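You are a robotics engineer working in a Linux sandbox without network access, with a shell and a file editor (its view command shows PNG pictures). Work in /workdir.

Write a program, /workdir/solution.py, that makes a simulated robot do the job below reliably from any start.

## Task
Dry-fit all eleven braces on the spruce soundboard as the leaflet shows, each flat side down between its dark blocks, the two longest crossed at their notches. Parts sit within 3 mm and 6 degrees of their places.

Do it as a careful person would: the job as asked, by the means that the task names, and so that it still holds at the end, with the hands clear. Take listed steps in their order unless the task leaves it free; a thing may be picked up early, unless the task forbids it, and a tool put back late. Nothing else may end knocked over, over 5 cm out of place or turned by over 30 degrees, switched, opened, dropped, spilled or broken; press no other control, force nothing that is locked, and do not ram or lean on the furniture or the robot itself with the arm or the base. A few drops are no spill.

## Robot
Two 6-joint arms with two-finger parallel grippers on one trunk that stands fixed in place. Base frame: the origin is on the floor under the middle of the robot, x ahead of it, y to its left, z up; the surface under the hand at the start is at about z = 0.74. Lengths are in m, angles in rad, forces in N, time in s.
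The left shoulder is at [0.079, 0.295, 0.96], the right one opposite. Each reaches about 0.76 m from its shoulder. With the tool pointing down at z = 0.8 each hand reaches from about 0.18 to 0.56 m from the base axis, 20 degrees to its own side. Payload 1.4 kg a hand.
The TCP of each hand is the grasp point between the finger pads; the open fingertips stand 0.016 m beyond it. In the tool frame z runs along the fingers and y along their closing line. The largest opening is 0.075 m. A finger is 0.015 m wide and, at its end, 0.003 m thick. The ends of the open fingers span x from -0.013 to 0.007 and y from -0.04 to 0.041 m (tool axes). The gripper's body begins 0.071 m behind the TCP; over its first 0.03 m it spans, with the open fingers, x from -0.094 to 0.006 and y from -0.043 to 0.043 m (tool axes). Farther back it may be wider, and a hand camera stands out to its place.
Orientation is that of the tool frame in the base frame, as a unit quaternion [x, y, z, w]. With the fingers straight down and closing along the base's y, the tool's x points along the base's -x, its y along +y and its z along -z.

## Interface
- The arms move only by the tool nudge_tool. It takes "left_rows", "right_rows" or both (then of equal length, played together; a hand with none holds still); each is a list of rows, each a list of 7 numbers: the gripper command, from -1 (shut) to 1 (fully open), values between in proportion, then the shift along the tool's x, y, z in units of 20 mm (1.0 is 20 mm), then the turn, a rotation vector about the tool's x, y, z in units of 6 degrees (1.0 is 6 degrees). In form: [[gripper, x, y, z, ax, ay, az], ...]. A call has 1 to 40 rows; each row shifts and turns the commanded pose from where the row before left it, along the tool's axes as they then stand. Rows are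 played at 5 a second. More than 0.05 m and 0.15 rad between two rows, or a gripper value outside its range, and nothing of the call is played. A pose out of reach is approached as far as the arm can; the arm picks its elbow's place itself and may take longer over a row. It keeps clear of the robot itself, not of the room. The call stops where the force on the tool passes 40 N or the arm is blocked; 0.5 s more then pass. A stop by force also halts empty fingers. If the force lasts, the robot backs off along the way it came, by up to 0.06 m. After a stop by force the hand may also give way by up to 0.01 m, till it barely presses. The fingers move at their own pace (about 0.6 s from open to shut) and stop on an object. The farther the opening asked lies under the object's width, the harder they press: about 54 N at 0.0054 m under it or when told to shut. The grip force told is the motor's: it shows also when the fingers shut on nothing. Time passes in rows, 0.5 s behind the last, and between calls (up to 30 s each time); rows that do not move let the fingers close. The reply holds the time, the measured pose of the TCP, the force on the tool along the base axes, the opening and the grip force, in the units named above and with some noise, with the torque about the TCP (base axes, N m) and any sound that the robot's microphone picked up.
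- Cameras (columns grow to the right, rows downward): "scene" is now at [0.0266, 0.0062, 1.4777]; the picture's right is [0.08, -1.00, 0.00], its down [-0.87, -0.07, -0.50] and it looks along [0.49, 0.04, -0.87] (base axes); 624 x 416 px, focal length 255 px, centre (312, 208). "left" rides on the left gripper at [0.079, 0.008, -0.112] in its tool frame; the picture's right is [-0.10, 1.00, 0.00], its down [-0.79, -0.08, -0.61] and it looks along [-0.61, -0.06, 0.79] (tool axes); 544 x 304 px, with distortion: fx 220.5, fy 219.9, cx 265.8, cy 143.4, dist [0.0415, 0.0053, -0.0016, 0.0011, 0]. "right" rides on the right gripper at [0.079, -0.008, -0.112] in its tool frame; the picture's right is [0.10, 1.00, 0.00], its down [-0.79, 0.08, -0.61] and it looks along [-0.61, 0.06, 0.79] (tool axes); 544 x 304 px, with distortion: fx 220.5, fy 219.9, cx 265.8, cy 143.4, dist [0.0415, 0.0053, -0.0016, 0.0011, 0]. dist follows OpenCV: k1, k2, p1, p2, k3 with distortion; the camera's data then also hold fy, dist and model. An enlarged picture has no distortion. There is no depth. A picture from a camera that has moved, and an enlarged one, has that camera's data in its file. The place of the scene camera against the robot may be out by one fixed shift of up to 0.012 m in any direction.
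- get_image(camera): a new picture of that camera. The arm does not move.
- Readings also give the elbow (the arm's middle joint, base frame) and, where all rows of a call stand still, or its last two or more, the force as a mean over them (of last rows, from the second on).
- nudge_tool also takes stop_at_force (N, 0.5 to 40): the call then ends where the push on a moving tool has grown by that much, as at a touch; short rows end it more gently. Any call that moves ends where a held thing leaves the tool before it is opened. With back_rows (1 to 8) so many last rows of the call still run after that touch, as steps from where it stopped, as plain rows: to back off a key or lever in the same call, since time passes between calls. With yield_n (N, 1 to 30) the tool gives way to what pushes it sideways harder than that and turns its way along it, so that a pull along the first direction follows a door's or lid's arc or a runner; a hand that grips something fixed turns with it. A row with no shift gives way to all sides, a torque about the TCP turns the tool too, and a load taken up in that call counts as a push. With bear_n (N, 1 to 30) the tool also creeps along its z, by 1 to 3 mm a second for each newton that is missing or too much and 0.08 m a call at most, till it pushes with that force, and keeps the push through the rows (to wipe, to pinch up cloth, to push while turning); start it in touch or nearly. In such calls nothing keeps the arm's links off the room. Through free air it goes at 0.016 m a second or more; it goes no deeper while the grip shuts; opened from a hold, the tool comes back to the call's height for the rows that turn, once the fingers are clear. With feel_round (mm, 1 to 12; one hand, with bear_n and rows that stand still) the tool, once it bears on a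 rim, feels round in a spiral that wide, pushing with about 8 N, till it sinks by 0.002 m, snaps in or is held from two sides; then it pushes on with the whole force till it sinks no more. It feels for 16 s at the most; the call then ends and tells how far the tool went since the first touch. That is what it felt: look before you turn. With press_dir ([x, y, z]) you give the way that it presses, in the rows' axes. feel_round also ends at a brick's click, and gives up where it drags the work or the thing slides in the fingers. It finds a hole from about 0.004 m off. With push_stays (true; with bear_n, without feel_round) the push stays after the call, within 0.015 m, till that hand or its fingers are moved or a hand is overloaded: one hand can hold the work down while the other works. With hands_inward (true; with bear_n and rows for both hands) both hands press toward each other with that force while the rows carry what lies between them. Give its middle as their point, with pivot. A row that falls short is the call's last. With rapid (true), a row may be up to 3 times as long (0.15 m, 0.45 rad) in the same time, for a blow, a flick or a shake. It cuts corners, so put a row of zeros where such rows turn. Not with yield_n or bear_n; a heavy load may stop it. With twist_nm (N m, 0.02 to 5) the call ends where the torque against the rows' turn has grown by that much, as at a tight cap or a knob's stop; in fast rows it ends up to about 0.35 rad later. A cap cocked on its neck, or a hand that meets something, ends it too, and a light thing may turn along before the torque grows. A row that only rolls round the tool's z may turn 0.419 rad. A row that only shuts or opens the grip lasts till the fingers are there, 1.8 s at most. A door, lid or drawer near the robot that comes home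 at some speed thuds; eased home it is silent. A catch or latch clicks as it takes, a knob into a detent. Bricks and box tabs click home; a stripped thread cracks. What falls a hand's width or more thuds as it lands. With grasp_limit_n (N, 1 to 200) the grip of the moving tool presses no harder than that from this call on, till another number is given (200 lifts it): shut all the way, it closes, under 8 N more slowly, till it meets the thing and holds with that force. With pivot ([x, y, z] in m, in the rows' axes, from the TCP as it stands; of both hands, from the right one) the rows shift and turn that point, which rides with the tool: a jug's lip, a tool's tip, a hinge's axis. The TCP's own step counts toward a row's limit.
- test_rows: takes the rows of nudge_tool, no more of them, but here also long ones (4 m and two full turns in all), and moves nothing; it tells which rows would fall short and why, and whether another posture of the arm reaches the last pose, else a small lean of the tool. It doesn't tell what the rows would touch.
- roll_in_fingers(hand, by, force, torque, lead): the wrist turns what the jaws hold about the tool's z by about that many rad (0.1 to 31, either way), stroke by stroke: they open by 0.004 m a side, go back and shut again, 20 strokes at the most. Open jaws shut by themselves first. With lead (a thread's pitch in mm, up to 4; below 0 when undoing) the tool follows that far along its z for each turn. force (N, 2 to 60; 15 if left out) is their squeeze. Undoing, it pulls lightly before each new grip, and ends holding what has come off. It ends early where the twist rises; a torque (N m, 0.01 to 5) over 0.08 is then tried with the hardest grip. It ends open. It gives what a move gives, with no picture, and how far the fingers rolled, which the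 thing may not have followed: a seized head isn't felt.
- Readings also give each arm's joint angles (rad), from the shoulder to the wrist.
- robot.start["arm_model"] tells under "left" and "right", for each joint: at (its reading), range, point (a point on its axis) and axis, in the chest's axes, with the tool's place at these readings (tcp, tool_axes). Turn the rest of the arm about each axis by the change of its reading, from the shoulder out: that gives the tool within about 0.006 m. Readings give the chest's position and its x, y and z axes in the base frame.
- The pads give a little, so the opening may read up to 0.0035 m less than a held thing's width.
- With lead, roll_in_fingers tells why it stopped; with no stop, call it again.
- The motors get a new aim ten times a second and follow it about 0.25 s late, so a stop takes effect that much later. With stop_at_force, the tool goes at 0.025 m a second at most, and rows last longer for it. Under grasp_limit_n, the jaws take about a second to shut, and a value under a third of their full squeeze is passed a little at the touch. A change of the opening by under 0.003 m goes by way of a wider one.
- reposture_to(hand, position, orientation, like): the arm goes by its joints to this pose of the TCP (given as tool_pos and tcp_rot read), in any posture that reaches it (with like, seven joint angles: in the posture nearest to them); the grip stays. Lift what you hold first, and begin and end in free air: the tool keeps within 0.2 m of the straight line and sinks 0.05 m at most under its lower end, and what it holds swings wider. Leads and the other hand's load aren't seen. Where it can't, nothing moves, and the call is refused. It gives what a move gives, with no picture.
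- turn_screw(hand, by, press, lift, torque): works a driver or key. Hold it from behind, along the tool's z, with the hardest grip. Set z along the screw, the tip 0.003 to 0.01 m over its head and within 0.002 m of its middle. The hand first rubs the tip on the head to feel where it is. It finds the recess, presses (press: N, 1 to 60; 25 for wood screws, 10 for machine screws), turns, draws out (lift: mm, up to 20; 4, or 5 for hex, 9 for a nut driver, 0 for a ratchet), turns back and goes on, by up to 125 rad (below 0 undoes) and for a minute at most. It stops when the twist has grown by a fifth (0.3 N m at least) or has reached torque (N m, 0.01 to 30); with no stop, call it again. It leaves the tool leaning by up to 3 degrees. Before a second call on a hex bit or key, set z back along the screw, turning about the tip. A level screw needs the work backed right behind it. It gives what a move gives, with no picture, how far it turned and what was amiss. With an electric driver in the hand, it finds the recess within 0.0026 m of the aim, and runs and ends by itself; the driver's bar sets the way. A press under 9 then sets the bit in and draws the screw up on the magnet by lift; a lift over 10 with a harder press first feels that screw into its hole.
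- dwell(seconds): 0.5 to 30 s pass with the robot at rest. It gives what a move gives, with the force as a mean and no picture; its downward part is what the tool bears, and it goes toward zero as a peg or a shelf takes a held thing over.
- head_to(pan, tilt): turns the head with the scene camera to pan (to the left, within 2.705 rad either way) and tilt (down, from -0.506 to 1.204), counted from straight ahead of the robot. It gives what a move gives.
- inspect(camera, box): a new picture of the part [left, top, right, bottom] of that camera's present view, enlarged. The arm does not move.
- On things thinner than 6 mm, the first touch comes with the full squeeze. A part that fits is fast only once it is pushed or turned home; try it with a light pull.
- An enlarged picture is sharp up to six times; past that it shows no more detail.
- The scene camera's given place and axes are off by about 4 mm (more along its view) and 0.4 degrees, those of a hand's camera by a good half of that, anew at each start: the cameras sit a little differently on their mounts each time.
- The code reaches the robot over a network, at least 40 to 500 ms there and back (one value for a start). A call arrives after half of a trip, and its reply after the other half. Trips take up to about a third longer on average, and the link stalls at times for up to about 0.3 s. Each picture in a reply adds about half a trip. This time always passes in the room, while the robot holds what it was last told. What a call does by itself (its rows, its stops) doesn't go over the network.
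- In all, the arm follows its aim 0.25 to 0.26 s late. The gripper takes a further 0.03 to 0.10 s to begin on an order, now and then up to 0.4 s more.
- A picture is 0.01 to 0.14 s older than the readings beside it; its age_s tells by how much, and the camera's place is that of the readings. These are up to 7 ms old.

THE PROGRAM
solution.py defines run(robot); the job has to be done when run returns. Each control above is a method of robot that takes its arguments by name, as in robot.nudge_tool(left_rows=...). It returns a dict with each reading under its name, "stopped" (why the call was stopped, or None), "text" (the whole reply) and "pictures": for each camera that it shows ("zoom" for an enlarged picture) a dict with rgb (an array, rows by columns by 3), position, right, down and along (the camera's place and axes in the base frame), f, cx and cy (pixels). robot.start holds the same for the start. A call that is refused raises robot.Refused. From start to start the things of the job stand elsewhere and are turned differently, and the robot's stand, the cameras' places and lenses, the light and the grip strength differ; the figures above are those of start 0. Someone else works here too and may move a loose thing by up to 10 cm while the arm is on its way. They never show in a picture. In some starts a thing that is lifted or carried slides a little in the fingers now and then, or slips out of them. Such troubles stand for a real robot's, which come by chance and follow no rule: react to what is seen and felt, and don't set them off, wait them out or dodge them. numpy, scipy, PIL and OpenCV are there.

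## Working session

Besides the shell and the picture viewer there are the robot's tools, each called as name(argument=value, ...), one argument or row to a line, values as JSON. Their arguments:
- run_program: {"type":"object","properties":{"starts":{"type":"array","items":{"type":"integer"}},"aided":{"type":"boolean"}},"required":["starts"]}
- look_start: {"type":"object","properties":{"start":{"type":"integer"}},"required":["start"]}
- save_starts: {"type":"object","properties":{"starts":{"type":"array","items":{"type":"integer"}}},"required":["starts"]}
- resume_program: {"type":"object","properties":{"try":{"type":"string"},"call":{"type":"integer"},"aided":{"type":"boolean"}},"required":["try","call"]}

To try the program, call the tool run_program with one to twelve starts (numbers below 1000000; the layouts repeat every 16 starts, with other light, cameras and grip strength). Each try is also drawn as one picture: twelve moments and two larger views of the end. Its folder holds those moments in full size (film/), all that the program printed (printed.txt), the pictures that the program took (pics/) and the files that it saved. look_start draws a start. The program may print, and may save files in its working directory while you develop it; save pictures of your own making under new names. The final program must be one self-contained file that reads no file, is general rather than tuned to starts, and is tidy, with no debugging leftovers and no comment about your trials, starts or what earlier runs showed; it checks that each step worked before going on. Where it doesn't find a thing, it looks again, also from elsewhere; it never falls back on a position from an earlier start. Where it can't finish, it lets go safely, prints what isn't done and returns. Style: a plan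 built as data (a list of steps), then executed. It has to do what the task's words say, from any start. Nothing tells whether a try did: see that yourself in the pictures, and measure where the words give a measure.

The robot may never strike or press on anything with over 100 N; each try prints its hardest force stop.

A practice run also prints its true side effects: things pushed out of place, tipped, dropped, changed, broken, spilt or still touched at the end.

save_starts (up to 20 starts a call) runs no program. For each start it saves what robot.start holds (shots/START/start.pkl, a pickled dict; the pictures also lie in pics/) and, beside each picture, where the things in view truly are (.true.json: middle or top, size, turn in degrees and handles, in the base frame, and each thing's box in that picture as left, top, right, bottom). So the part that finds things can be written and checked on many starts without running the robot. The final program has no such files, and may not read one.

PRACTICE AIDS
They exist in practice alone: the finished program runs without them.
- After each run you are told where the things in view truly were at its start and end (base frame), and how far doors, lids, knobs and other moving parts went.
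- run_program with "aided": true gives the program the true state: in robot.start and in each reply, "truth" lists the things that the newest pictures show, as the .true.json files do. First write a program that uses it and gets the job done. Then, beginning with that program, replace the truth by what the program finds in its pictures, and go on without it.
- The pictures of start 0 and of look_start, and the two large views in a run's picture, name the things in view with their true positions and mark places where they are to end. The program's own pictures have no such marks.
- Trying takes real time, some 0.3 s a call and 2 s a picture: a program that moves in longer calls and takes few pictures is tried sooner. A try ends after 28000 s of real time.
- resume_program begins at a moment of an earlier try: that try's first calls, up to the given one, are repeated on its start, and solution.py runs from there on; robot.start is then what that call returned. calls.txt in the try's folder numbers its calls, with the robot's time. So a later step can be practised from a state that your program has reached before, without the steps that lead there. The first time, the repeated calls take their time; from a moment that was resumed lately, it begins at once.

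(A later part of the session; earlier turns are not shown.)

run_program(
  starts=[5,7,8,11,4,9,13,14,16,19,26,28],
  aided=true,
)

```text
start 5: the program ran to its end; ended at 1444 s after 682 calls; force stops 0; side effects: none; picture: runs/019_start5/film.png
truly, at the start (base frame, m): long cross brace middle [0.5, 0.389, 0.758], turned 0.0 degrees; thick shoulder bar middle [0.39, 0.534, 0.748], turned -9.0 degrees; short finger brace middle [0.373, 0.437, 0.756], turned -178.0 degrees; short tone bar middle [0.766, 0.442, 0.746], turned -77.0 degrees; long finger brace middle [0.478, 0.472, 0.756], turned 22.0 degrees; long finger brace middle [0.388, 0.485, 0.756], turned 0.0 degrees; short cross brace middle [0.505, -0.198, 0.758], turned 2.0 degrees; long tone bar middle [0.694, -0.244, 0.755], turned -20.0 degrees; short finger brace middle [0.394, -0.228, 0.756], turned 175.0 degrees; medium tone bar middle [0.434, -0.366, 0.753], turned -66.0 degrees; flat neck graft middle [0.572, -0.334, 0.75], turned 171.0 degrees; grey brace board middle [0.5, 0.437, 0.747], turned -90.0 degrees; black brace board middle [0.507, -0.246, 0.747], turned -88.0 degrees
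truly, at the end (base frame, m): long cross brace middle [0.48, 0.083, 0.768], turned -135.0 degrees; thick shoulder bar middle [0.505, 0.248, 0.768], turned 0.0 degrees; short finger brace middle [0.373, 0.437, 0.756], turned -178.0 degrees; short tone bar middle [0.79, 0.364, 0.743], turned -78.0 degrees; long finger brace middle [0.478, 0.472, 0.756], turned 22.0 degrees; long finger brace middle [0.388, 0.485, 0.756], turned 0.0 degrees; short cross brace middle [0.524, 0.089, 0.768], turned -45.0 degrees; long tone bar middle [0.496, -0.013, 0.767], turned 8.0 degrees; short finger brace middle [0.394, -0.228, 0.756], turned 175.0 degrees; medium tone bar middle [0.524, -0.051, 0.767], turned 8.0 degrees; flat neck graft middle [0.505, 0.288, 0.764], turned 0.0 degrees; grey brace board middle [0.5, 0.437, 0.747], turned -90.0 degrees
setback: the fingers did not get hold of the short tone bar
setback: the hands cannot get at the short tone bar
setback: the hands cannot get at the short tone bar
setback: the hands cannot get at the short tone bar
setback: the hands cannot get at the short tone bar
setback: the hands cannot get at the short tone bar
setback: the hands cannot get at the short tone bar
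setback: the hands cannot get at the short tone bar
setback: the hands cannot get at the short tone bar
setback: the hands cannot get at the short tone bar
setback: the hands cannot get at the short tone bar
setback: the hands cannot get at the short tone bar
Not fitted: short tone bar, long finger brace, long finger brace, short finger brace, short finger brace
end 1440.3 real 1113 cpu 112

start 7: the program ran to its end; ended at 1919 s after 818 calls; force stops 0; side effects: none; picture: runs/019_start7/film.png
truly, at the start (base frame, m): long cross brace middle [0.5, 0.342, 0.758], turned 10.0 degrees; thick shoulder bar middle [0.543, 0.399, 0.758], turned 10.0 degrees; short finger brace middle [0.378, 0.37, 0.756], turned 10.0 degrees; short tone bar middle [0.647, 0.491, 0.746], turned -57.0 degrees; long finger brace middle [0.488, 0.415, 0.753], turned 22.0 degrees; long finger brace middle [0.373, 0.418, 0.756], turned 10.0 degrees; short cross brace middle [0.483, -0.225, 0.758], turned -3.0 degrees; long tone bar middle [0.542, -0.276, 0.757], turned -3.0 degrees; short finger brace middle [0.375, -0.268, 0.756], turned -3.0 degrees; medium tone bar middle [0.391, -0.419, 0.747], turned 137.0 degrees; flat neck graft middle [0.556, -0.444, 0.744], turned 63.0 degrees; grey brace board middle [0.492, 0.39, 0.747], turned -80.0 degrees; black brace board middle [0.48, -0.273, 0.747], turned -93.0 degrees
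truly, at the end (base frame, m): long cross brace middle [0.479, 0.032, 0.768], turned -135.0 degrees; thick shoulder bar middle [0.505, 0.198, 0.768], turned 0.0 degrees; short finger brace middle [0.401, -0.006, 0.766], turned -45.0 degrees; short tone bar middle [0.524, -0.136, 0.766], turned -172.0 degrees; long finger brace middle [0.429, 0.035, 0.766], turned -45.0 degrees; long finger brace middle [0.58, 0.034, 0.766], turned -135.0 degrees; short cross brace middle [0.524, 0.038, 0.768], turned -45.0 degrees; long tone bar middle [0.498, -0.063, 0.767], turned 8.0 degrees; short finger brace middle [0.61, -0.005, 0.766], turned 45.0 degrees; medium tone bar middle [0.526, -0.1, 0.767], turned -172.0 degrees; flat neck graft middle [0.506, 0.238, 0.764], turned -180.0 degrees; grey brace board middle [0.492, 0.389, 0.747], turned -80.0 degrees
setback: the flat neck graft does not lie where it was
setback: the flat neck graft does not lie where it was
setback: the short tone bar lies otherwise than it seemed
All eleven braces sit between their blocks.
end 1915.2 real 1489 cpu 141

start 8: the program ran to its end; ended at 1662 s after 756 calls; force stops 0; side effects: none; picture: runs/019_start8/film.png
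truly, at the start (base frame, m): long cross brace middle [0.5, 0.289, 0.758], turned 0.0 degrees; thick shoulder bar middle [0.491, 0.449, 0.748], turned 161.0 degrees; short finger brace middle [0.4, 0.322, 0.756], turned -34.0 degrees; short tone bar middle [0.609, 0.337, 0.756], turned -148.0 degrees; long finger brace middle [0.49, 0.385, 0.756], turned 0.0 degrees; long finger brace middle [0.409, 0.369, 0.756], turned 178.0 degrees; short cross brace middle [0.506, -0.288, 0.758], turned -2.0 degrees; long tone bar middle [0.412, -0.25, 0.743], turned 178.0 degrees; short finger brace middle [0.351, -0.339, 0.756], turned 160.0 degrees; medium tone bar middle [0.613, -0.374, 0.757], turned -157.0 degrees; flat neck graft middle [0.405, -0.439, 0.751], turned 80.0 degrees; spruce soundboard middle [0.505, 0.0, 0.752], turned -90.0 degrees; black brace board middle [0.505, -0.336, 0.747], turned -92.0 degrees; grey brace board middle [0.5, 0.337, 0.747], turned -90.0 degrees
truly, at the end (base frame, m): long cross brace middle [0.479, -0.018, 0.768], turned -135.0 degrees; thick shoulder bar middle [0.505, 0.148, 0.768], turned -180.0 degrees; short finger brace middle [0.4, -0.056, 0.766], turned -45.0 degrees; short tone bar middle [0.524, -0.186, 0.766], turned 8.0 degrees; long finger brace middle [0.579, -0.017, 0.766], turned -135.0 degrees; long finger brace middle [0.429, -0.016, 0.766], turned 135.0 degrees; short cross brace middle [0.524, -0.011, 0.768], turned -45.0 degrees; long tone bar middle [0.497, -0.112, 0.767], turned 8.0 degrees; medium tone bar middle [0.524, -0.15, 0.767], turned -172.0 degrees; flat neck graft middle [0.505, 0.188, 0.764], turned 180.0 degrees; grey brace board middle [0.5, 0.337, 0.747], turned -90.0 degrees; black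 brace board middle [0.505, -0.336, 0.747], turned -92.0 degrees
All eleven braces sit between their blocks.
end 1658.9 real 1276 cpu 113

start 11: the program ran to its end; ended at 1492 s after 730 calls; force stops 0; side effects: none; picture: runs/019_start11/film.png
truly, at the start (base frame, m): long cross brace middle [0.495, 0.175, 0.758], turned -1.0 degrees; thick shoulder bar middle [0.478, 0.378, 0.748], turned -168.0 degrees; short finger brace middle [0.381, 0.225, 0.756], turned -1.0 degrees; short tone bar middle [0.432, 0.319, 0.746], turned -10.0 degrees; long finger brace middle [0.487, 0.271, 0.756], turned -1.0 degrees; long finger brace middle [0.385, 0.273, 0.756], turned -1.0 degrees; short cross brace middle [0.485, -0.38, 0.758], turned -169.0 degrees; long tone bar middle [0.685, -0.441, 0.747], turned -89.0 degrees; short finger brace middle [0.372, -0.437, 0.756], turned -6.0 degrees; medium tone bar middle [0.547, -0.546, 0.753], turned 48.0 degrees; flat neck graft middle [0.429, -0.635, 0.744], turned -73.0 degrees; grey brace board middle [0.496, 0.223, 0.747], turned -91.0 degrees; black brace board middle [0.5, -0.437, 0.747], turned -90.0 degrees
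truly, at the end (base frame, m): long cross brace middle [0.48, -0.118, 0.768], turned -135.0 degrees; thick shoulder bar middle [0.504, 0.048, 0.768], turned 180.0 degrees; short finger brace middle [0.401, -0.156, 0.766], turned -44.0 degrees; short tone bar middle [0.524, -0.286, 0.766], turned 8.0 degrees; long finger brace middle [0.579, -0.117, 0.766], turned -135.0 degrees; long finger brace middle [0.429, -0.116, 0.766], turned -45.0 degrees; short cross brace middle [0.524, -0.112, 0.768], turned -45.0 degrees; long tone bar middle [0.496, -0.213, 0.767], turned 8.0 degrees; short finger brace middle [0.608, -0.157, 0.766], turned 45.0 degrees; medium tone bar middle [0.525, -0.25, 0.767], turned 8.0 degrees; flat neck graft middle [0.505, 0.088, 0.764], turned 0.0 degrees; black brace board middle [0.5, -0.437, 0.747], turned -90.0 degrees
setback: something holds up the right hand
setback: the chosen grip on the medium tone bar does not fit
All eleven braces sit between their blocks.
end 1491.0 real 1245 cpu 127

start 4: the program ran to its end; ended at 1461 s after 691 calls; force stops 0; side effects: none; picture: runs/019_start4/film.png
truly, at the start (base frame, m): long cross brace middle [0.44, 0.281, 0.758], turned -4.0 degrees; thick shoulder bar middle [0.495, 0.325, 0.758], turned -4.0 degrees; short finger brace middle [0.342, 0.321, 0.756], turned 163.0 degrees; short tone bar middle [0.281, 0.428, 0.746], turned 68.0 degrees; long finger brace middle [0.437, 0.378, 0.756], turned -4.0 degrees; long finger brace middle [0.34, 0.399, 0.756], turned 97.0 degrees; short cross brace middle [0.45, -0.289, 0.758], turned 0.0 degrees; long tone bar middle [0.512, -0.337, 0.757], turned 0.0 degrees; short finger brace middle [0.383, -0.327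, 0.756], turned -150.0 degrees; medium tone bar middle [0.585, -0.432, 0.755], turned -73.0 degrees; flat neck graft middle [0.354, -0.446, 0.744], turned -177.0 degrees; spruce soundboard middle [0.455, 0.0, 0.752], turned -90.0 degrees; grey brace board middle [0.443, 0.329, 0.747], turned -94.0 degrees; black brace board middle [0.45, -0.337, 0.747], turned -90.0 degrees
truly, at the end (base frame, m): long cross brace middle [0.429, -0.018, 0.768], turned -135.0 degrees; thick shoulder bar middle [0.455, 0.148, 0.768], turned 0.0 degrees; short finger brace middle [0.35, -0.056, 0.766], turned 135.0 degrees; short tone bar middle [0.475, -0.186, 0.766], turned -172.0 degrees; long finger brace middle [0.381, -0.017, 0.766], turned -45.0 degrees; long finger brace middle [0.53, -0.017, 0.766], turned -135.0 degrees; short cross brace middle [0.474, -0.012, 0.768], turned -45.0 degrees; long tone bar middle [0.448, -0.113, 0.767], turned 8.0 degrees; short finger brace middle [0.558, -0.057, 0.766], turned -135.0 degrees; medium tone bar middle [0.475, -0.15, 0.767], turned 8.0 degrees; flat neck graft middle [0.456, 0.188, 0.764], turned 0.0 degrees; black brace board middle [0.45, -0.337, 0.747], turned -90.0 degrees; grey brace board middle [0.443, 0.329, 0.747], turned -94.0 degrees
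All eleven braces sit between their blocks.
end 1458.7 real 1146 cpu 100

start 9: the program ran to its end; ended at 1510 s after 646 calls; force stops 0; side effects: none; picture: runs/019_start9/film.png
truly, at the start (base frame, m): long cross brace middle [0.4, 0.239, 0.758], turned 0.0 degrees; thick shoulder bar middle [0.499, 0.382, 0.757], turned -94.0 degrees; short finger brace middle [0.285, 0.287, 0.756], turned 0.0 degrees; short tone bar middle [0.353, 0.444, 0.746], turned -144.0 degrees; long finger brace middle [0.39, 0.335, 0.756], turned 0.0 degrees; long finger brace middle [0.288, 0.335, 0.756], turned 0.0 degrees; short cross brace middle [0.417, -0.319, 0.758], turned 1.0 degrees; long tone bar middle [0.57, -0.432, 0.757], turned 159.0 degrees; short finger brace middle [0.312, -0.368, 0.756], turned 1.0 degrees; medium tone bar middle [0.496, -0.532, 0.747], turned -158.0 degrees; flat neck graft middle [0.272, -0.454, 0.753], turned 48.0 degrees; grey brace board middle [0.4, 0.287, 0.747], turned -90.0 degrees; spruce soundboard middle [0.405, -0.05, 0.752], turned -90.0 degrees; black brace board middle [0.417, -0.367, 0.747], turned -89.0 degrees
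truly, at the end (base frame, m): long cross brace middle [0.38, -0.068, 0.768], turned -135.0 degrees; thick shoulder bar middle [0.405, 0.098, 0.768], turned 180.0 degrees; short finger brace middle [0.301, -0.106, 0.766], turned -45.0 degrees; short tone bar middle [0.424, -0.236, 0.766], turned 8.0 degrees; long finger brace middle [0.479, -0.067, 0.766], turned -135.0 degrees; long finger brace middle [0.331, -0.067, 0.766], turned -45.0 degrees; short cross brace middle [0.424, -0.062, 0.768], turned -45.0 degrees; long tone bar middle [0.397, -0.163, 0.767], turned -172.0 degrees; short finger brace middle [0.508, -0.106, 0.766], turned 45.0 degrees; medium tone bar middle [0.425, -0.2, 0.767], turned -172.0 degrees; flat neck graft middle [0.406, 0.138, 0.764], turned 180.0 degrees; black brace board middle [0.417, -0.367, 0.747], turned -89.0 degrees; grey brace board middle [0.4, 0.287, 0.747], turned -90.0 degrees
All eleven braces sit between their blocks.
end 1505.2 real 1143 cpu 91

start 13: the program ran to its end; ended at 1454 s after 678 calls; force stops 0; side effects: none; picture: runs/019_start13/film.png
truly, at the start (base frame, m): long cross brace middle [0.438, 0.302, 0.758], turned 3.0 degrees; thick shoulder bar middle [0.487, 0.352, 0.758], turned 3.0 degrees; short finger brace middle [0.331, 0.359, 0.756], turned 176.0 degrees; short tone bar middle [0.583, 0.429, 0.756], turned -7.0 degrees; long finger brace middle [0.423, 0.397, 0.756], turned 3.0 degrees; long finger brace middle [0.321, 0.392, 0.756], turned 3.0 degrees; short cross brace middle [0.449, -0.281, 0.758], turned 0.0 degrees; long tone bar middle [0.572, -0.39, 0.757], turned 137.0 degrees; short finger brace middle [0.344, -0.329, 0.756], turned 0.0 degrees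; medium tone bar middle [0.467, -0.483, 0.747], turned 0.0 degrees; flat neck graft middle [0.3, -0.45, 0.75], turned -80.0 degrees; black brace board middle [0.449, -0.329, 0.747], turned -90.0 degrees; spruce soundboard middle [0.455, 0.0, 0.752], turned -90.0 degrees; grey brace board middle [0.435, 0.35, 0.747], turned -87.0 degrees
truly, at the end (base frame, m): long cross brace middle [0.43, -0.018, 0.768], turned -135.0 degrees; thick shoulder bar middle [0.456, 0.148, 0.768], turned 0.0 degrees; short finger brace middle [0.351, -0.056, 0.766], turned 135.0 degrees; short tone bar middle [0.475, -0.186, 0.766], turned -172.0 degrees; long finger brace middle [0.53, -0.017, 0.766], turned -135.0 degrees; long finger brace middle [0.381, -0.017, 0.766], turned -46.0 degrees; short cross brace middle [0.474, -0.012, 0.768], turned -45.0 degrees; long tone bar middle [0.447, -0.113, 0.767], turned -172.0 degrees; short finger brace middle [0.558, -0.057, 0.766], turned 45.0 degrees; medium tone bar middle [0.476, -0.15, 0.767], turned 8.0 degrees; flat neck graft middle [0.455, 0.188, 0.764], turned 180.0 degrees; grey brace board middle [0.435, 0.35, 0.747], turned -87.0 degrees; black brace board middle [0.449, -0.329, 0.747], turned -90.0 degrees
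All eleven braces sit between their blocks.
end 1451.7 real 1135 cpu 96

start 14: the program ran to its end; ended at 1422 s after 682 calls; force stops 0; side effects: none; picture: runs/019_start14/film.png
truly, at the start (base frame, m): long cross brace middle [0.452, 0.38, 0.758], turned -1.0 degrees; thick shoulder bar middle [0.505, 0.427, 0.758], turned -1.0 degrees; short finger brace middle [0.338, 0.43, 0.756], turned -1.0 degrees; short tone bar middle [0.521, 0.587, 0.746], turned 19.0 degrees; long finger brace middle [0.444, 0.476, 0.756], turned -1.0 degrees; long finger brace middle [0.342, 0.478, 0.756], turned -1.0 degrees; short cross brace middle [0.447, -0.181, 0.758], turned -1.0 degrees; long tone bar middle [0.508, -0.23, 0.757], turned -1.0 degrees; short finger brace middle [0.329, -0.241, 0.756], turned -153.0 degrees; medium tone bar middle [0.52, -0.363, 0.747], turned -38.0 degrees; flat neck graft middle [0.344, -0.356, 0.744], turned 27.0 degrees; spruce soundboard middle [0.455, 0.1, 0.752], turned -90.0 degrees; grey brace board middle [0.453, 0.428, 0.747], turned -91.0 degrees; black brace board middle [0.446, -0.229, 0.747], turned -91.0 degrees
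truly, at the end (base frame, m): long cross brace middle [0.43, 0.082, 0.768], turned -135.0 degrees; thick shoulder bar middle [0.455, 0.248, 0.768], turned 0.0 degrees; short finger brace middle [0.558, 0.043, 0.766], turned -135.0 degrees; short tone bar middle [0.473, -0.086, 0.766], turned 8.0 degrees; long finger brace middle [0.38, 0.084, 0.766], turned -45.0 degrees; long finger brace middle [0.529, 0.083, 0.766], turned -135.0 degrees; short cross brace middle [0.474, 0.088, 0.768], turned -45.0 degrees; long tone bar middle [0.446, -0.013, 0.767], turned 8.0 degrees; short finger brace middle [0.351, 0.044, 0.766], turned 135.0 degrees; medium tone bar middle [0.475, -0.05, 0.767], turned 8.0 degrees; flat neck graft middle [0.455, 0.288, 0.764], turned -180.0 degrees; grey brace board middle [0.453, 0.428, 0.747], turned -91.0 degrees
All eleven braces sit between their blocks.
end 1420.3 real 1158 cpu 97

start 16: the program ran to its end; ended at 1505 s after 644 calls; force stops 0; side effects: none; picture: runs/019_start16/film.png
truly, at the start (base frame, m): long cross brace middle [0.404, 0.364, 0.758], turned -5.0 degrees; thick shoulder bar middle [0.46, 0.407, 0.758], turned -5.0 degrees; short finger brace middle [0.293, 0.423, 0.756], turned -5.0 degrees; short tone bar middle [0.357, 0.528, 0.752], turned 84.0 degrees; long finger brace middle [0.402, 0.461, 0.756], turned -5.0 degrees; long finger brace middle [0.301, 0.47, 0.756], turned -5.0 degrees; short cross brace middle [0.387, -0.232, 0.758], turned -163.0 degrees; long tone bar middle [0.425, -0.423, 0.747], turned 152.0 degrees; short finger brace middle [0.295, -0.287, 0.756], turned 0.0 degrees; medium tone bar middle [0.59, -0.281, 0.753], turned 120.0 degrees; flat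 neck graft middle [0.312, -0.335, 0.754], turned 0.0 degrees; black brace board middle [0.4, -0.287, 0.747], turned -90.0 degrees; grey brace board middle [0.408, 0.412, 0.747], turned -95.0 degrees; spruce soundboard middle [0.405, 0.05, 0.752], turned -90.0 degrees; blue patch lead middle [0.538, -0.7, 0.743]; bracing leaflet middle [0.697, 0.024, 0.873], turned -91.0 degrees
truly, at the end (base frame, m): long cross brace middle [0.38, 0.032, 0.768], turned -135.0 degrees; thick shoulder bar middle [0.405, 0.198, 0.768], turned 0.0 degrees; short finger brace middle [0.302, -0.007, 0.766], turned -45.0 degrees; short tone bar middle [0.424, -0.136, 0.766], turned 8.0 degrees; long finger brace middle [0.48, 0.034, 0.766], turned -135.0 degrees; long finger brace middle [0.33, 0.034, 0.766], turned -45.0 degrees; short cross brace middle [0.424, 0.038, 0.768], turned -45.0 degrees; long tone bar middle [0.397, -0.063, 0.767], turned -172.0 degrees; short finger brace middle [0.509, -0.007, 0.766], turned 45.0 degrees; medium tone bar middle [0.424, -0.1, 0.767], turned -172.0 degrees; flat neck graft middle [0.405, 0.238, 0.764], turned 180.0 degrees; grey brace board middle [0.408, 0.412, 0.747], turned -95.0 degrees; black brace board middle [0.4, -0.287, 0.747], turned -90.0 degrees; blue patch lead middle [0.538, -0.7, 0.743]
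All eleven braces sit between their blocks.
end 1500.5 real 1130 cpu 93

start 19: the program ran to its end; ended at 1932 s after 928 calls; force stops 0; side effects: none; picture: runs/019_start19/film.png
truly, at the start (base frame, m): long cross brace middle [0.546, 0.32, 0.758], turned 1.0 degrees; thick shoulder bar middle [0.664, 0.508, 0.748], turned -168.0 degrees; short finger brace middle [0.453, 0.358, 0.756], turned -118.0 degrees; short tone bar middle [0.406, 0.569, 0.746], turned -135.0 degrees; long finger brace middle [0.534, 0.416, 0.756], turned 1.0 degrees; long finger brace middle [0.432, 0.414, 0.756], turned 1.0 degrees; short cross brace middle [0.55, -0.239, 0.758], turned 0.0 degrees; long tone bar middle [0.55, -0.192, 0.747], turned 0.0 degrees; short finger brace middle [0.445, -0.287, 0.756], turned 0.0 degrees; medium tone bar middle [0.601, -0.432, 0.747], turned 42.0 degrees; flat neck graft middle [0.45, -0.428, 0.744], turned 80.0 degrees; black brace board middle [0.55, -0.287, 0.747], turned -90.0 degrees; grey brace board middle [0.545, 0.368, 0.747], turned -89.0 degrees
truly, at the end (base frame, m): long cross brace middle [0.529, 0.032, 0.768], turned -135.0 degrees; thick shoulder bar middle [0.555, 0.198, 0.768], turned -180.0 degrees; short finger brace middle [0.451, -0.006, 0.766], turned -45.0 degrees; short tone bar middle [0.573, -0.137, 0.766], turned 8.0 degrees; long finger brace middle [0.479, 0.034, 0.766], turned -45.0 degrees; long finger brace middle [0.63, 0.034, 0.766], turned -135.0 degrees; short cross brace middle [0.574, 0.039, 0.768], turned -45.0 degrees; long tone bar middle [0.547, -0.063, 0.767], turned 8.0 degrees; short finger brace middle [0.658, -0.007, 0.766], turned 45.0 degrees;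 medium tone bar middle [0.575, -0.1, 0.767], turned 8.0 degrees; flat neck graft middle [0.555, 0.238, 0.764], turned -180.0 degrees
setback: the short finger brace does not sit between its blocks
setback: the short finger brace does not lie where it was
setback: something holds up the right hand
setback: the short finger brace lies otherwise than it seemed
All eleven braces sit between their blocks.
end 1931.2 real 1525 cpu 153

start 26: the program ran to its end; ended at 1369 s after 659 calls; force stops 0; side effects: none; picture: runs/019_start26/film.png
truly, at the start (base frame, m): long cross brace middle [0.453, 0.356, 0.758], turned 11.0 degrees; thick shoulder bar middle [0.495, 0.413, 0.758], turned 11.0 degrees; short finger brace middle [0.331, 0.382, 0.756], turned 11.0 degrees; short tone bar middle [0.538, 0.542, 0.752], turned -58.0 degrees; long finger brace middle [0.426, 0.449, 0.756], turned 11.0 degrees; long finger brace middle [0.325, 0.429, 0.756], turned 11.0 degrees; short cross brace middle [0.45, -0.239, 0.758], turned 0.0 degrees; long tone bar middle [0.466, -0.195, 0.747], turned -180.0 degrees; short finger brace middle [0.319, -0.296, 0.756], turned 154.0 degrees; medium tone bar middle [0.351, -0.411, 0.747], turned -42.0 degrees; flat neck graft middle [0.53, -0.408, 0.744], turned -164.0 degrees; spruce soundboard middle [0.455, 0.05, 0.752], turned -90.0 degrees; black brace board middle [0.45, -0.287, 0.747], turned -90.0 degrees; grey brace board middle [0.444, 0.403, 0.747], turned -79.0 degrees
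truly, at the end (base frame, m): long cross brace middle [0.429, 0.032, 0.768], turned -135.0 degrees; thick shoulder bar middle [0.456, 0.198, 0.768], turned 0.0 degrees; short finger brace middle [0.558, -0.006, 0.766], turned -135.0 degrees; short tone bar middle [0.474, -0.136, 0.766], turned 8.0 degrees; long finger brace middle [0.381, 0.033, 0.766], turned -45.0 degrees; long finger brace middle [0.529, 0.033, 0.766], turned -135.0 degrees; short cross brace middle [0.474, 0.039, 0.768], turned -45.0 degrees; long tone bar middle [0.446, -0.063, 0.767], turned -172.0 degrees; short finger brace middle [0.35, -0.006, 0.766], turned -45.0 degrees; medium tone bar middle [0.475, -0.1, 0.767], turned 8.0 degrees; flat neck graft middle [0.455, 0.238, 0.764], turned 0.0 degrees; grey brace board middle [0.444, 0.404, 0.747], turned -79.0 degrees; black brace board middle [0.45, -0.287, 0.747], turned -90.0 degrees
All eleven braces sit between their blocks.
end 1367.0 real 1091 cpu 94

start 28: the program ran to its end; ended at 2081 s after 807 calls; force stops 0; side effects: none; picture: runs/019_start28/film.png
truly, at the start (base frame, m): long cross brace middle [0.486, 0.238, 0.758], turned 0.0 degrees; thick shoulder bar middle [0.377, 0.202, 0.746], turned 1.0 degrees; short finger brace middle [0.371, 0.285, 0.756], turned 0.0 degrees; short tone bar middle [0.39, 0.395, 0.746], turned -18.0 degrees; long finger brace middle [0.476, 0.334, 0.756], turned 0.0 degrees; long finger brace middle [0.374, 0.333, 0.756], turned 0.0 degrees; short cross brace middle [0.531, -0.358, 0.758], turned -5.0 degrees; long tone bar middle [0.588, -0.411, 0.757], turned -5.0 degrees; short finger brace middle [0.422, -0.396, 0.756], turned -5.0 degrees; medium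 tone bar middle [0.367, -0.487, 0.743], turned 135.0 degrees; flat neck graft middle [0.399, -0.305, 0.744], turned -179.0 degrees; spruce soundboard middle [0.505, -0.05, 0.752], turned -90.0 degrees; grey brace board middle [0.486, 0.286, 0.747], turned -90.0 degrees; black brace board middle [0.526, -0.406, 0.747], turned -95.0 degrees
truly, at the end (base frame, m): long cross brace middle [0.479, -0.068, 0.768], turned -135.0 degrees; thick shoulder bar middle [0.505, 0.098, 0.768], turned 180.0 degrees; short finger brace middle [0.401, -0.106, 0.766], turned -45.0 degrees; short tone bar middle [0.523, -0.236, 0.766], turned -172.0 degrees; long finger brace middle [0.43, -0.067, 0.766], turned -45.0 degrees; long finger brace middle [0.58, -0.066, 0.766], turned -135.0 degrees; short cross brace middle [0.524, -0.062, 0.768], turned -45.0 degrees; long tone bar middle [0.498, -0.163, 0.767], turned 8.0 degrees; short finger brace middle [0.609, -0.106, 0.766], turned 45.0 degrees; medium tone bar middle [0.524, -0.2, 0.767], turned -172.0 degrees; flat neck graft middle [0.505, 0.138, 0.764], turned 0.0 degrees; black brace board middle [0.526, -0.406, 0.747], turned -95.0 degrees
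setback: the fingers did not get hold of the long finger brace
All eleven braces sit between their blocks.
end 2075.1 real 1498 cpu 132
```

```bash
cd /workdir && rm -rf runs/019_*/pics; grep -n "PICK short tone" -A14 runs/019_start5/log.txt | cut -c1-220; cat dev/ins.py; cat dev/v.py dev/v3.py dev/lg.sh dev/sh.sh
```

```text
109: 449 1039 == PICK short tone bar L+0/14 q0 roll49 c14.7 [ 775.6  446.2  740. ]
110- 455 1062   examine 96%50,0%0,0%0 116/116 113/116 110/110 0.88 moved [ 0.5 -0.6 -1.1  0.9  1.3] roll 3 drift [ 0.8  0.3  0.6] TRUE d[ 9  3  2] t0(3)
111- 459 1077   home 2 [ 1.2 -3.   4.4] [ 0.5  0.5  0.9]
112- 462 1085 SETBACK the fingers did not get hold of the short tone bar
113- 462 1085   close: off [-1.3  6.  -1.4] gap 20.8 of 7.0 F 0.0
114- 477 1104 survey XXXXXX..... board [-0. -0.  0.]
115- 477 1104 == NUDGE short tone bar [-71.   -0.8   6.5] [ 18.2 -75.9  -0.4] tilt 54
116- 482 1127   examine 94%33,0%0,0%0 114/116 114/114 19/19 0.93 moved [ 1.5 -3.6 -4.1 -4.  -4.7] roll 0 drift [-0.3  0.5  0.4] TRUE d[ 6  2  5] t90(90)
117- 499 1170 survey XXXXXX..... board [ 0. -0.  0.]
118- 499 1170 == NUDGE short tone bar [-71.   -0.9   6.5] [  8.3 -42.2  -0.3] tilt 58
119- 505 1193   examine 96%54,0%0,0%0 114/116 106/106 33/33 0.85 moved [ 0.2 -0.9 -1.6 -1.  -1.5] roll -0 drift [ 0.4  0.   0.6] TRUE d[ 8  4  2] t90(90)
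120- 520 1228 survey XXXXXX..... board [ 0. -0. -0.]
121- 520 1228 == NUDGE short tone bar [-71.   -1.    6.5] [  9.  -42.1  -0.2] tilt 59
122- 526 1250   examine 97%58,0%0,0%0 114/116 116/116 29/30 0.85 moved [ 0.2 -0.6 -1.2 -0.9 -1.1] roll 0 drift [ 0.3  0.2  0.4] TRUE d[ 9  4  2] t90(90)
123- 542 1286 survey XXXXXX..... board [ 0.  0.  0.]
import sys,re,glob
# summary of insertions
for d in sys.argv[1:]:
    out=[];name=None;n=None
    for l in open(d+'/log.txt'):
        if '== PICK' in l:
            m=re.search(r'PICK (.*?) ([LR][+-]\d+/-?\d+) q(\d) roll(\d+)',l); name=''.join(w[0] for w in m.group(1).split()[:2]); g=m.group(2)+('q'+m.group(3) if m.group(3)!='0' else '')+('r'+m.group(4) if m.group(4)!='0' else '');out.append(' '+name+':'+g); n=None
        if '== HANDOVER' in l: out.append('>'+l.split()[4]); n=None
        if '== PUT' in l: out.append('_put'); n=None
        if '== NUDGE' in l: out.append(' nudge'); n=None
        if '== SEARCH' in l: out.append(' search'); n=None
        if '== INSERT' in l: n=0
        if 'creep' in l and n is not None: n+=1
        if 'NOTDOWN' in l: out.append('[X]'); n=0
        if 'examine' in l and n: out.append('[%d]'%(n-2)); n=None
        if 'SETBACK' in l: out.append('!'); n=None
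    print(d.split('/')[-1], ''.join(out))
exec(open('dev/lib.py').read())
L=looks(sys.argv[1]);k=float(sys.argv[2]);ims=[]
for c in map(int,sys.argv[3:]):
    l=min(L,key=lambda l:abs(l['call']-c));ims+=[show(d,k) for d in l['views']]
grid(ims,1 if ims[0].shape[1]>1000 else 2)
exec(open('dev/lib.py').read())
# python3 dev/v3.py run:call ... : crops round the brace in each view
ims=[]
for a in sys.argv[1:]:
    r,c=a.split(':');L=looks(r);l=min(L,key=lambda l:abs(l['call']-int(c)))
    row=[]
    for d in l['views']:
        v,SS=view_of(d)
        if SS: row.append(crop(SS,m=40,size=(420,260)))
    ims+=row+[np.zeros((10,10,3),'u1')]*(3-len(row))
grid(ims,3)
# sh dev/lg.sh run_start from to
f=runs/$(echo $1 | sed s/_/_start/)/log.txt; awk -v a=${2:-0} -v b=${3:-99999} '($1>=a && $1<=b) || $1!~/^[0-9]+$/' $f | tr -s ' ' | sed 's/\[ /[/g; s/ \]/]/g' | cut -c1-${4:-240}
# sh dev/sh.sh run pattern before after
sh dev/lg.sh $1 0 9999 220 | grep -v -e ' home ' | grep -B$3 -A$4 -e "$2" | sed -E 's/^([0-9]+) [0-9]+ /\1 /; s/drift \[[^]]*\]//'
```

```bash
cd /workdir && python3 dev/ins.py runs/019_start* | cut -c1-900
```

```text
019_start11  lc:L+54/44>R-18/44[0] sc:R+42/0[3] fn:R+0/37[0] ts:L+0/14[0] lt:R+14/27r24[0] mt:R-0/44! mt:R+24/48! mt:R-4/27r8[0] st:L+0/0_put st:R-3/37[0] lf:L+0/0_put lf:R+0/27[0] lf:L+0/27[2] sf:R+0/27[0] sf:L+0/27[29]
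019_start13  lc:L+0/-0[0] sc:R+9/14[2] fn:R-3/0_put fn:L+3/-0[0] ts:L+0/0[0] lt:R+0/14[0] mt:R+0/0[0] st:L+13/27_put st:R+0/-0[0] lf:L+0/0_put lf:R+0/27[0] lf:L+0/0[0] sf:R+0/27[0] sf:L+0/14[0]
019_start14  lc:L+0/-0[0] sc:L+42/44[2] fn:R-3/14_put fn:L+3/-0[0] ts:L+0/0[0] lt:R+0/14[0] mt:R+0/14[0] st:L+0/37[0] lf:L-0/-14[0] lf:L+0/0[2] sf:L+0/0_put sf:R-0/37[0] sf:R-4/14[25]
019_start16  lc:L+0/-0[0] sc:R+9/14[2] fn:R-3/0_put fn:L+3/-0[0] ts:L+0/0[0] lt:R+0/0[0] mt:R+0/27[0] st:L+0/37[0] lf:L+0/0[0] lf:L+0/0[0] sf:R+0/0_put sf:R+0/14[0] sf:L+0/0[0]
019_start19  lc:L-0/14_put lc:R+0/27[0] sc:R+42/48>L-17/-27_put sc:L+9/27[2] fn:R-3/0_put fn:L+3/14[0] ts:L-0/44[0] lt:R-5/14[0] mt:R+0/27[3] st:L+0/0_put st:R-0/14[0] lf:L+0/0_put lf:R+0/44[0] lf:L+0/14[2] sf:R-4/44[0]! sf:L-7/14_put sf:R-4/48! sf:R-4/44! sf:R+0/48! search sf:R-0/48[0]
019_start26  lc:L+0/-0[0] sc:R+9/14[3] fn:R-3/0_put fn:L+3/-0[0] ts:L+0/0[0] lt:R+0/0[3] mt:R+0/0[0] st:L+0/48r8[0] lf:L-0/-14[0] lf:L+0/0[0] sf:L+0/0_put sf:R+0/27[0] sf:R+0/14[0]
019_start28  lc:L+0/-0_put lc:R+0/14[0] sc:R+9/14[3] fn:R+20/0_put fn:L+3/-0[0] ts:L-61/14q1>R-0/37[0] lt:R-10/14[0] mt:R+16/0q1>L-20/-0_put mt:R+0/14[0] st:L+0/0_put st:R+3/-0[0] lf:L+0/0_put lf:R+0/27! lf:R+3/27[0] lf:L+0/14[3] sf:R+0/27[0] sf:L+0/14[0]
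019_start4  lc:L+0/-0[9] sc:R+9/14[2] fn:R-3/0_put fn:L+3/-0[0] ts:L+0/0[0] lt:R+0/0[0] mt:R-8/37[0] st:L+0/0_put st:R+0/-0[0] lf:L+0/0_put lf:R+0/27[5] lf:L+0/0[0] sf:R+0/27[0] sf:L+7/27[0]
019_start5  lc:L+0/-0[0] sc:R+0/-0_put sc:L+9/27[X][X][3] fn:R+3/14_put fn:L+3/-0[0] ts:L+0/0[0] lt:R-14/44[0] mt:R+0/14[0] st:L+0/14r49! nudge nudge nudge nudge
019_start7  lc:L+0/-0[0] sc:L+85/48_put sc:L+9/14[2] fn:R+0/27! fn:R-3/27! fn:R+3/37_put fn:L+7/-0[0] ts:L+0/14[0] lt:R+0/14[12] mt:R+0/14[0] nudge! st:L-19/27r16_put st:R-0/14[0] lf:L+0/0_put lf:R+3/37[0] lf:L+9/14q1>R-16/37[5] sf:R+4/37[15] sf:L+0/0[0]
019_start8  lc:L+0/-0[5] sc:R-9/44[2] fn:R-3/0_put fn:L+3/-0[0] ts:L+0/14[0] nudge lt:R-24/27q3>L+14/48[0] mt:R+0/27[0] st:L+0/27_put st:R-0/14[0] lf:L+0/0_put lf:R-0/37[0] lf:L-3/14[2] sf:R+0/0_put sf:R+0/37[5] sf:L+7/14[0]
019_start9  lc:L+0/-0[0] sc:R+9/-0[3] fn:R+0/27[0] ts:L+0/0[0] lt:R+0/14[0] mt:R+0/0[0] st:L+0/0_put st:R+0/-0[0] lf:L+0/0_put lf:R+0/-0[0] lf:L+0/0[0] sf:R+0/14[0] sf:L+0/0[0]
```

```bash
cd /workdir && sh dev/sh.sh 019_19 "PICK short finger" 0 60 | head -90; echo; sh dev/sh.sh 019_5 NOTDOWN 22 3 | head -80
```

```text
 684 1421 == PICK short finger brace R-4/44 q0 roll0 c0.7 [441.6 -289.5 750.]
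 689 1435 examine 88%54,62%262,71%281 56/58 40/45 41/44 0.77 moved [-0.2 0. -0.1 -0.3 0.] roll -1  TRUE d[-4 -2 0] t0(1)
 693 1448 close: off [-0.3 -0.7 -0.] gap 5.4 of 6.0 F 25.7
 695 1452 == INSERT
 699 1460 inhand 88%145,94%263,76%282 9/9 11/11 33/35 0.73 slid [-1.3 0. 0.1 0.6 0.6] ends [-1.6 -6.4 -7.5 56.6 57.4] TRUE d[-4 -3 0] t0(1)
 703 1466 inhand 88%162,89%204,78%344 9/9 13/13 39/43 0.74 slid [0.3 0. 0. 0.3 -0.] ends [-0. 1.3 1.3 23. 22.7] TRUE d[-3 -3 1] t1(0)
 704 1472 creep [0 0 0] ends [0.6 -0.8 -0.8 6.2 6.6]
 705 1476 creep [0 0 5] ends [-0.9 0.5 0.6 -0.2 -0.3]
 708 1476 inhand 90%122,87%201,77%311 0/0 6/6 13/13 0.57 slid [-0.1 0.3 0.3 -0.2 -0.3] ends [-0.8 0.3 0.4 0.1 -0.1] TRUE d[-3 -2 0] t1(0)
 717 1489 examine 91%171,87%172,95%149 0/0 29/36 31/35 0.64 moved [-1.6 -0.5 -0.6 13.9 8.3] roll 179  TRUE d[-7 -4 -7] t0(173)
 717 1489 SETBACK the short finger brace does not sit between its blocks
 732 1507 survey XXXXXXXXX.. board [-0. -0. -0.] MISSING ['short finger brace']
 732 1507 == PICK short finger brace L-7/14 q0 roll0 c0.5 [449.8 356.7 750.]
 737 1524 examine 79%80,90%39,0%3 61/61 54/56 61/62 0.90 moved [-0.2 0.2 0.2 0.5 0.4] roll 0  TRUE d[-3 -1 0] t0(1)
 742 1539 close: off [-0.1 -0.9 -0.7] gap 5.4 of 6.0 F 25.8
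 744 1544 == PUT [380. 0. 740.]
 749 1555 inhand 91%360,88%94,82%384 16/17 0/0 1/1 0.33 slid [-0.5 0.1 0.1 -0.3 -0.3] ends [-4.3 1.8 2.5 70.6 70.4] TRUE d[-4 -3 0] t1(1)
 751 1565 creep [0 0 3] ends [2.4 1.1 1. 5.8 6.]
 752 1568 creep [0 0 0] ends [-1.9 0. 0.1 0.1 -0.]
 766 1585 survey XXXXXXXXX.. board [-0. -0. 0.] MISSING ['short finger brace']
 766 1585 == PICK short finger brace R-4/48 q0 roll0 c0.8 [379.8 0.3 740.]
 771 1601 examine 88%290,94%97,89%150 62/62 31/31 52/56 0.80 moved [-0. -0. -0.1 0.2 0.1] roll -0  TRUE d[-3 -2 0] t0(0)
 782 1625 close: off [-2.2 0.6 0.9] gap 5.4 of 6.0 F 26.2
 784 1629 == INSERT
 788 1635 inhand 87%128,85%232,71%295 11/11 8/8 30/34 0.61 slid [-0.2 0. 0. -0.2 -0.3] ends [-4.3 -8.1 -7. 55. 54.1] TRUE d[-3 -2 1] t1(1)
 792 1640 inhand 84%141,83%193,72%351 11/11 9/9 39/40 0.70 slid [0.3 0. 0. 0.1 -0.1] ends [1.5 0.4 0.3 20.6 20.6] TRUE d[-3 -2 1] t0(0)
 793 1646 creep [0 0 0] ends [-4.2 0.3 0.4 12.5 11.3]
 794 1652 creep [0 0 11] ends [-2.4 -2.1 -2. 11.8 11.5]
 795 1655 creep [0 -4 11] ends [0.6 -2.9 -2.7 10.6 10.5]
 796 1658 creep [0 0 10] ends [1.5 -1. -0.9 10.2 10.5]
 797 1662 creep [0 4 9] ends [0.5 0.2 1.6 10.7 11.]
 798 1665 creep [0 4 10] ends [0.1 1.5 2.9 11.3 11.4]
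 799 1668 creep [0 4 10] ends [0.8 10. 10.6 9.9 10.]
 800 1672 creep [0 0 9] ends [0.5 11.7 10.9 5.1 4.7]
 801 1676 creep [4 0 4] ends [0.5 12.4 10.5 3.9 2.6]
 802 1680 creep [0 0 2] ends [0.3 11.9 10.9 5. 4.8]
 803 1684 creep [-4 0 4] ends [-0.7 12.1 10.9 3. 3.1]
 804 1687 creep [0 0 2] ends [0.2 13.4 12.3 -0. -0.7]
 807 1687 inhand 70%130,85%202,79%316 0/0 0/0 13/14 0.47 slid [-0.4 0. 0. 0. 0.1] ends [0.4 15.6 14.5 0.7 0.1] TRUE d[-3 -2 0] t2(2)
 816 1699 SETBACK the short finger brace does not lie where it was
 816 1699 examine 89%158,91%360,72%93 28/38 14/20 15/28 0.41 SEAT [-0.2 0. 0.1 0. 0.] roll -0  TRUE d[-3 0 0] t53(0)
 831 1716 survey XXXXXXXXX.. board [-0. -0. -0.1] MISSING ['short finger brace']
 831 1716 == PICK short finger brace R-4/44 q0 roll0 c1.1 [666.4 -20.2 760.]
 837 1739 examine 87%355,72%65,74%153 43/46 23/36 34/35 0.59 SEAT [-0.6 -14.8 -16.6 0.1 0.] roll 0  TRUE d[-3 -2 0] t0(1)
 847 1759 SETBACK something holds up the right hand
 863 1779 survey XXXXXXXXX.. board [-0. -0. 0.] MISSING ['short finger brace']
 863 1779 == PICK short finger brace R+0/48 q0 roll0 c0.8 [666.3 -20.3 760.1]
 869 1800 examine 85%356,80%112,82%135 37/37 25/30 23/28 0.61 SEAT [-0.2 0. 0.1 -0. -0.] roll -1  TRUE d[-3 -2 0] t0(0)
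 869 1800 SETBACK the short finger brace lies otherwise than it seemed
 873 1803 == SEARCH short finger brace
 879 1831 sought 0/0 []
 879 1831 == PICK short finger brace R-0/48 q0 roll0 c0.9 [670.8 -21.5 759.9]
 888 1863 examine 88%469,90%325,93%57,90%118 46/46 22/23 27/35 0.63 SEAT [0.6 16.6 15.1 0.1 -0.] roll 0  TRUE d[-3 -2 0] t0(0)
 893 1877 close: off [-1.8 -0.1 -0.4] gap 5.4 of 6.0 F 25.1
 895 1881 == INSERT
 899 1887 inhand 81%304,81%51,82%317 10/10 0/0 9/12 0.37 slid [-0.3 0. 0.1 0.4 0.3] ends [-1.9 -0.6 -0.5 50.1 50.5] TRUE d[-4 -3 0] t0(1)
 903 1893 inhand 65%303,0%0,80%277 10/10 0/0 0/0 0.26 slid [-0. 0.1 0.1 -0. -0.] ends [0.6 0.8 0.6 21.7 21.9] TRUE d[-3 -3 0] t0(0)
 904 1899 creep [0 0 0] ends [-2.4 1.1 1. -0.5 -0.6]
 905 1902 creep [0 0 0] ends [0. -0.4 -0.6 0.1 0.2]
 908 1902 inhand 60%221,0%0,79%215 0/0 0/0 1/1 0.32 slid [-0.5 -0.3 -0.3 0.2 0.2] ends [-0.3 -0.3 -0.4 0.1 0.1] TRUE d[-3 -3 0] t0(0)
 917 1916 examine 71%264,77%42,70%342 0/0 40/40 28/41 0.66 SEAT [0. 0.1 -0. -0. -0.] roll 0  TRUE d[-3 -3 0] t0(0)
 928 1931 survey XXXXXXXXXXX board [0. -0. 0.]

 108 268 inhand 99%378,96%483,93%575 63/72 96/98 220/251 0.75 slid [0.1 0. -0. -0. 0.] ends [-1.3 1.1 0.7 19.7 19.3] TRUE d[9 3 0] t0(0)
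 109 275 creep [0 0 0] ends [-1. 0.3 -1.2 1.7 2.4]
 110 278 creep [0 0 1] ends [-0.3 -0.1 -0.7 1.2 0.6]
 113 278 inhand 99%317,96%454,92%488 62/71 94/94 184/227 0.66 slid [-0.3 0.2 -0.3 0.2 -0.4] ends [-1.4 0.7 -0.6 0.7 -0.1] TRUE d[8 3 0] t1(0)
 122 295 examine 99%476,96%624,91%456 150/180 200/216 218/290 0.74 SEAT [-0.5 0.1 0. -0. 0.] roll 0  TRUE d[9 3 0] t0(0)
 132 308 survey X.......... board [0. -0. 0.]
 132 308 == PICK short cross brace R+0/-0 q0 roll0 c0.0 [514.2 -195.5 750.1]
 137 329 examine 99%256,95%241,97%384 284/285 291/292 212/214 0.89 moved [0.6 -0. -0.4 0.1 1.4] roll 0  TRUE d[9 3 1] t0(1)
 143 348 close: off [0.1 -0.6 0.5] gap 7.2 of 8.0 F 31.2
 145 353 == PUT [335. -210. 740.]
 149 361 inhand 0%0,95%37,93%744 42/59 143/143 110/112 0.78 slid [-0.1 -0.4 0.7 0.5 0.] ends [-0.9 -0.2 4.9 89.8 85.9] TRUE d[9 3 1] t1(1)
 151 373 creep [0 0 3] ends [0.3 1.1 0.4 2.5 3.1]
 152 376 creep [0 0 0] ends [-0.7 1.5 2.5 1.3 -0.5]
 167 397 survey X.......... board [-0. -0. -0.]
 167 397 == PICK short cross brace L+9/27 q0 roll0 c0.3 [333.9 -211. 740.]
 173 423 examine 0%0,92%516,0%0 300/306 297/298 192/199 0.88 moved [0.3 0.6 0.4 1. 0.8] roll 1  TRUE d[9 3 1] t0(1)
 177 439 close: off [-0.9 -0.6 -0.4] gap 7.0 of 8.0 F 39.1
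 179 445 == INSERT
 183 452 inhand 96%439,99%477,94%725 51/67 235/264 246/265 0.79 slid [0.4 -0.2 -0.5 0.6 -0.] ends [0.9 8.4 2.2 60.7 65.7] TRUE d[9 3 0] t1(1)
 187 459 inhand 94%400,98%492,95%593 52/66 225/249 258/274 0.76 slid [0.1 0. 0.1 -0.3 -0.] ends [2.1 8. 7.8 23.2 26.1] TRUE d[9 3 1] t1(1)
 188 466 creep [0 6 5] ends [-2.4 4. 4.6 17.9 14.2]
 189 471 creep [0 6 15] ends [3.8 5.6 5.5 10.3 13.4]
 189 471 NOTDOWN
 194 476 inhand 92%453,96%556,94%740 53/65 235/257 244/256 0.78 slid [0.1 0.2 -0.1 0.3 0.3] ends [4.1 7.9 8.1 54.5 60.8] TRUE d[8 3 1] t2(1)
 198 483 inhand 92%404,94%493,95%592 54/66 235/255 257/274 0.76 slid [0.1 -0.3 0.2 -0.5 -0.1] ends [0.4 7.6 6.9 24. 25.8] TRUE d[10 0 14] t1(0)
 199 490 creep [0 6 5] ends [-6. 6.5 6. 21.5 13.1]
 200 496 creep [0 6 15] ends [-3.3 6.8 5.6 19. 14.9]
 200 496 NOTDOWN
 205 501 inhand 96%452,99%556,95%735 52/66 240/263 238/257 0.80 slid [-0.1 0.2 -0.2 0.3 0.3] ends [4.7 8.9 7.5 55. 61.1] TRUE d[9 4 0] t1(1)
 209 508 inhand 95%394,98%501,95%580 54/66 227/251 261/274 0.77 slid [0.1 -0.1 0.1 -0.3 -0.1] ends [1.5 6. 6.2 22. 23.8] TRUE d[5 7 7] t1(0)
 210 515 creep [0 6 5] ends [-0.7 5.2 5. 10.2 8.]
```

```bash
cd /workdir && python3 dev/v3.py 019_19:717 019_19:816 019_19:917 019_19:869
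```

```text
(no output)
```

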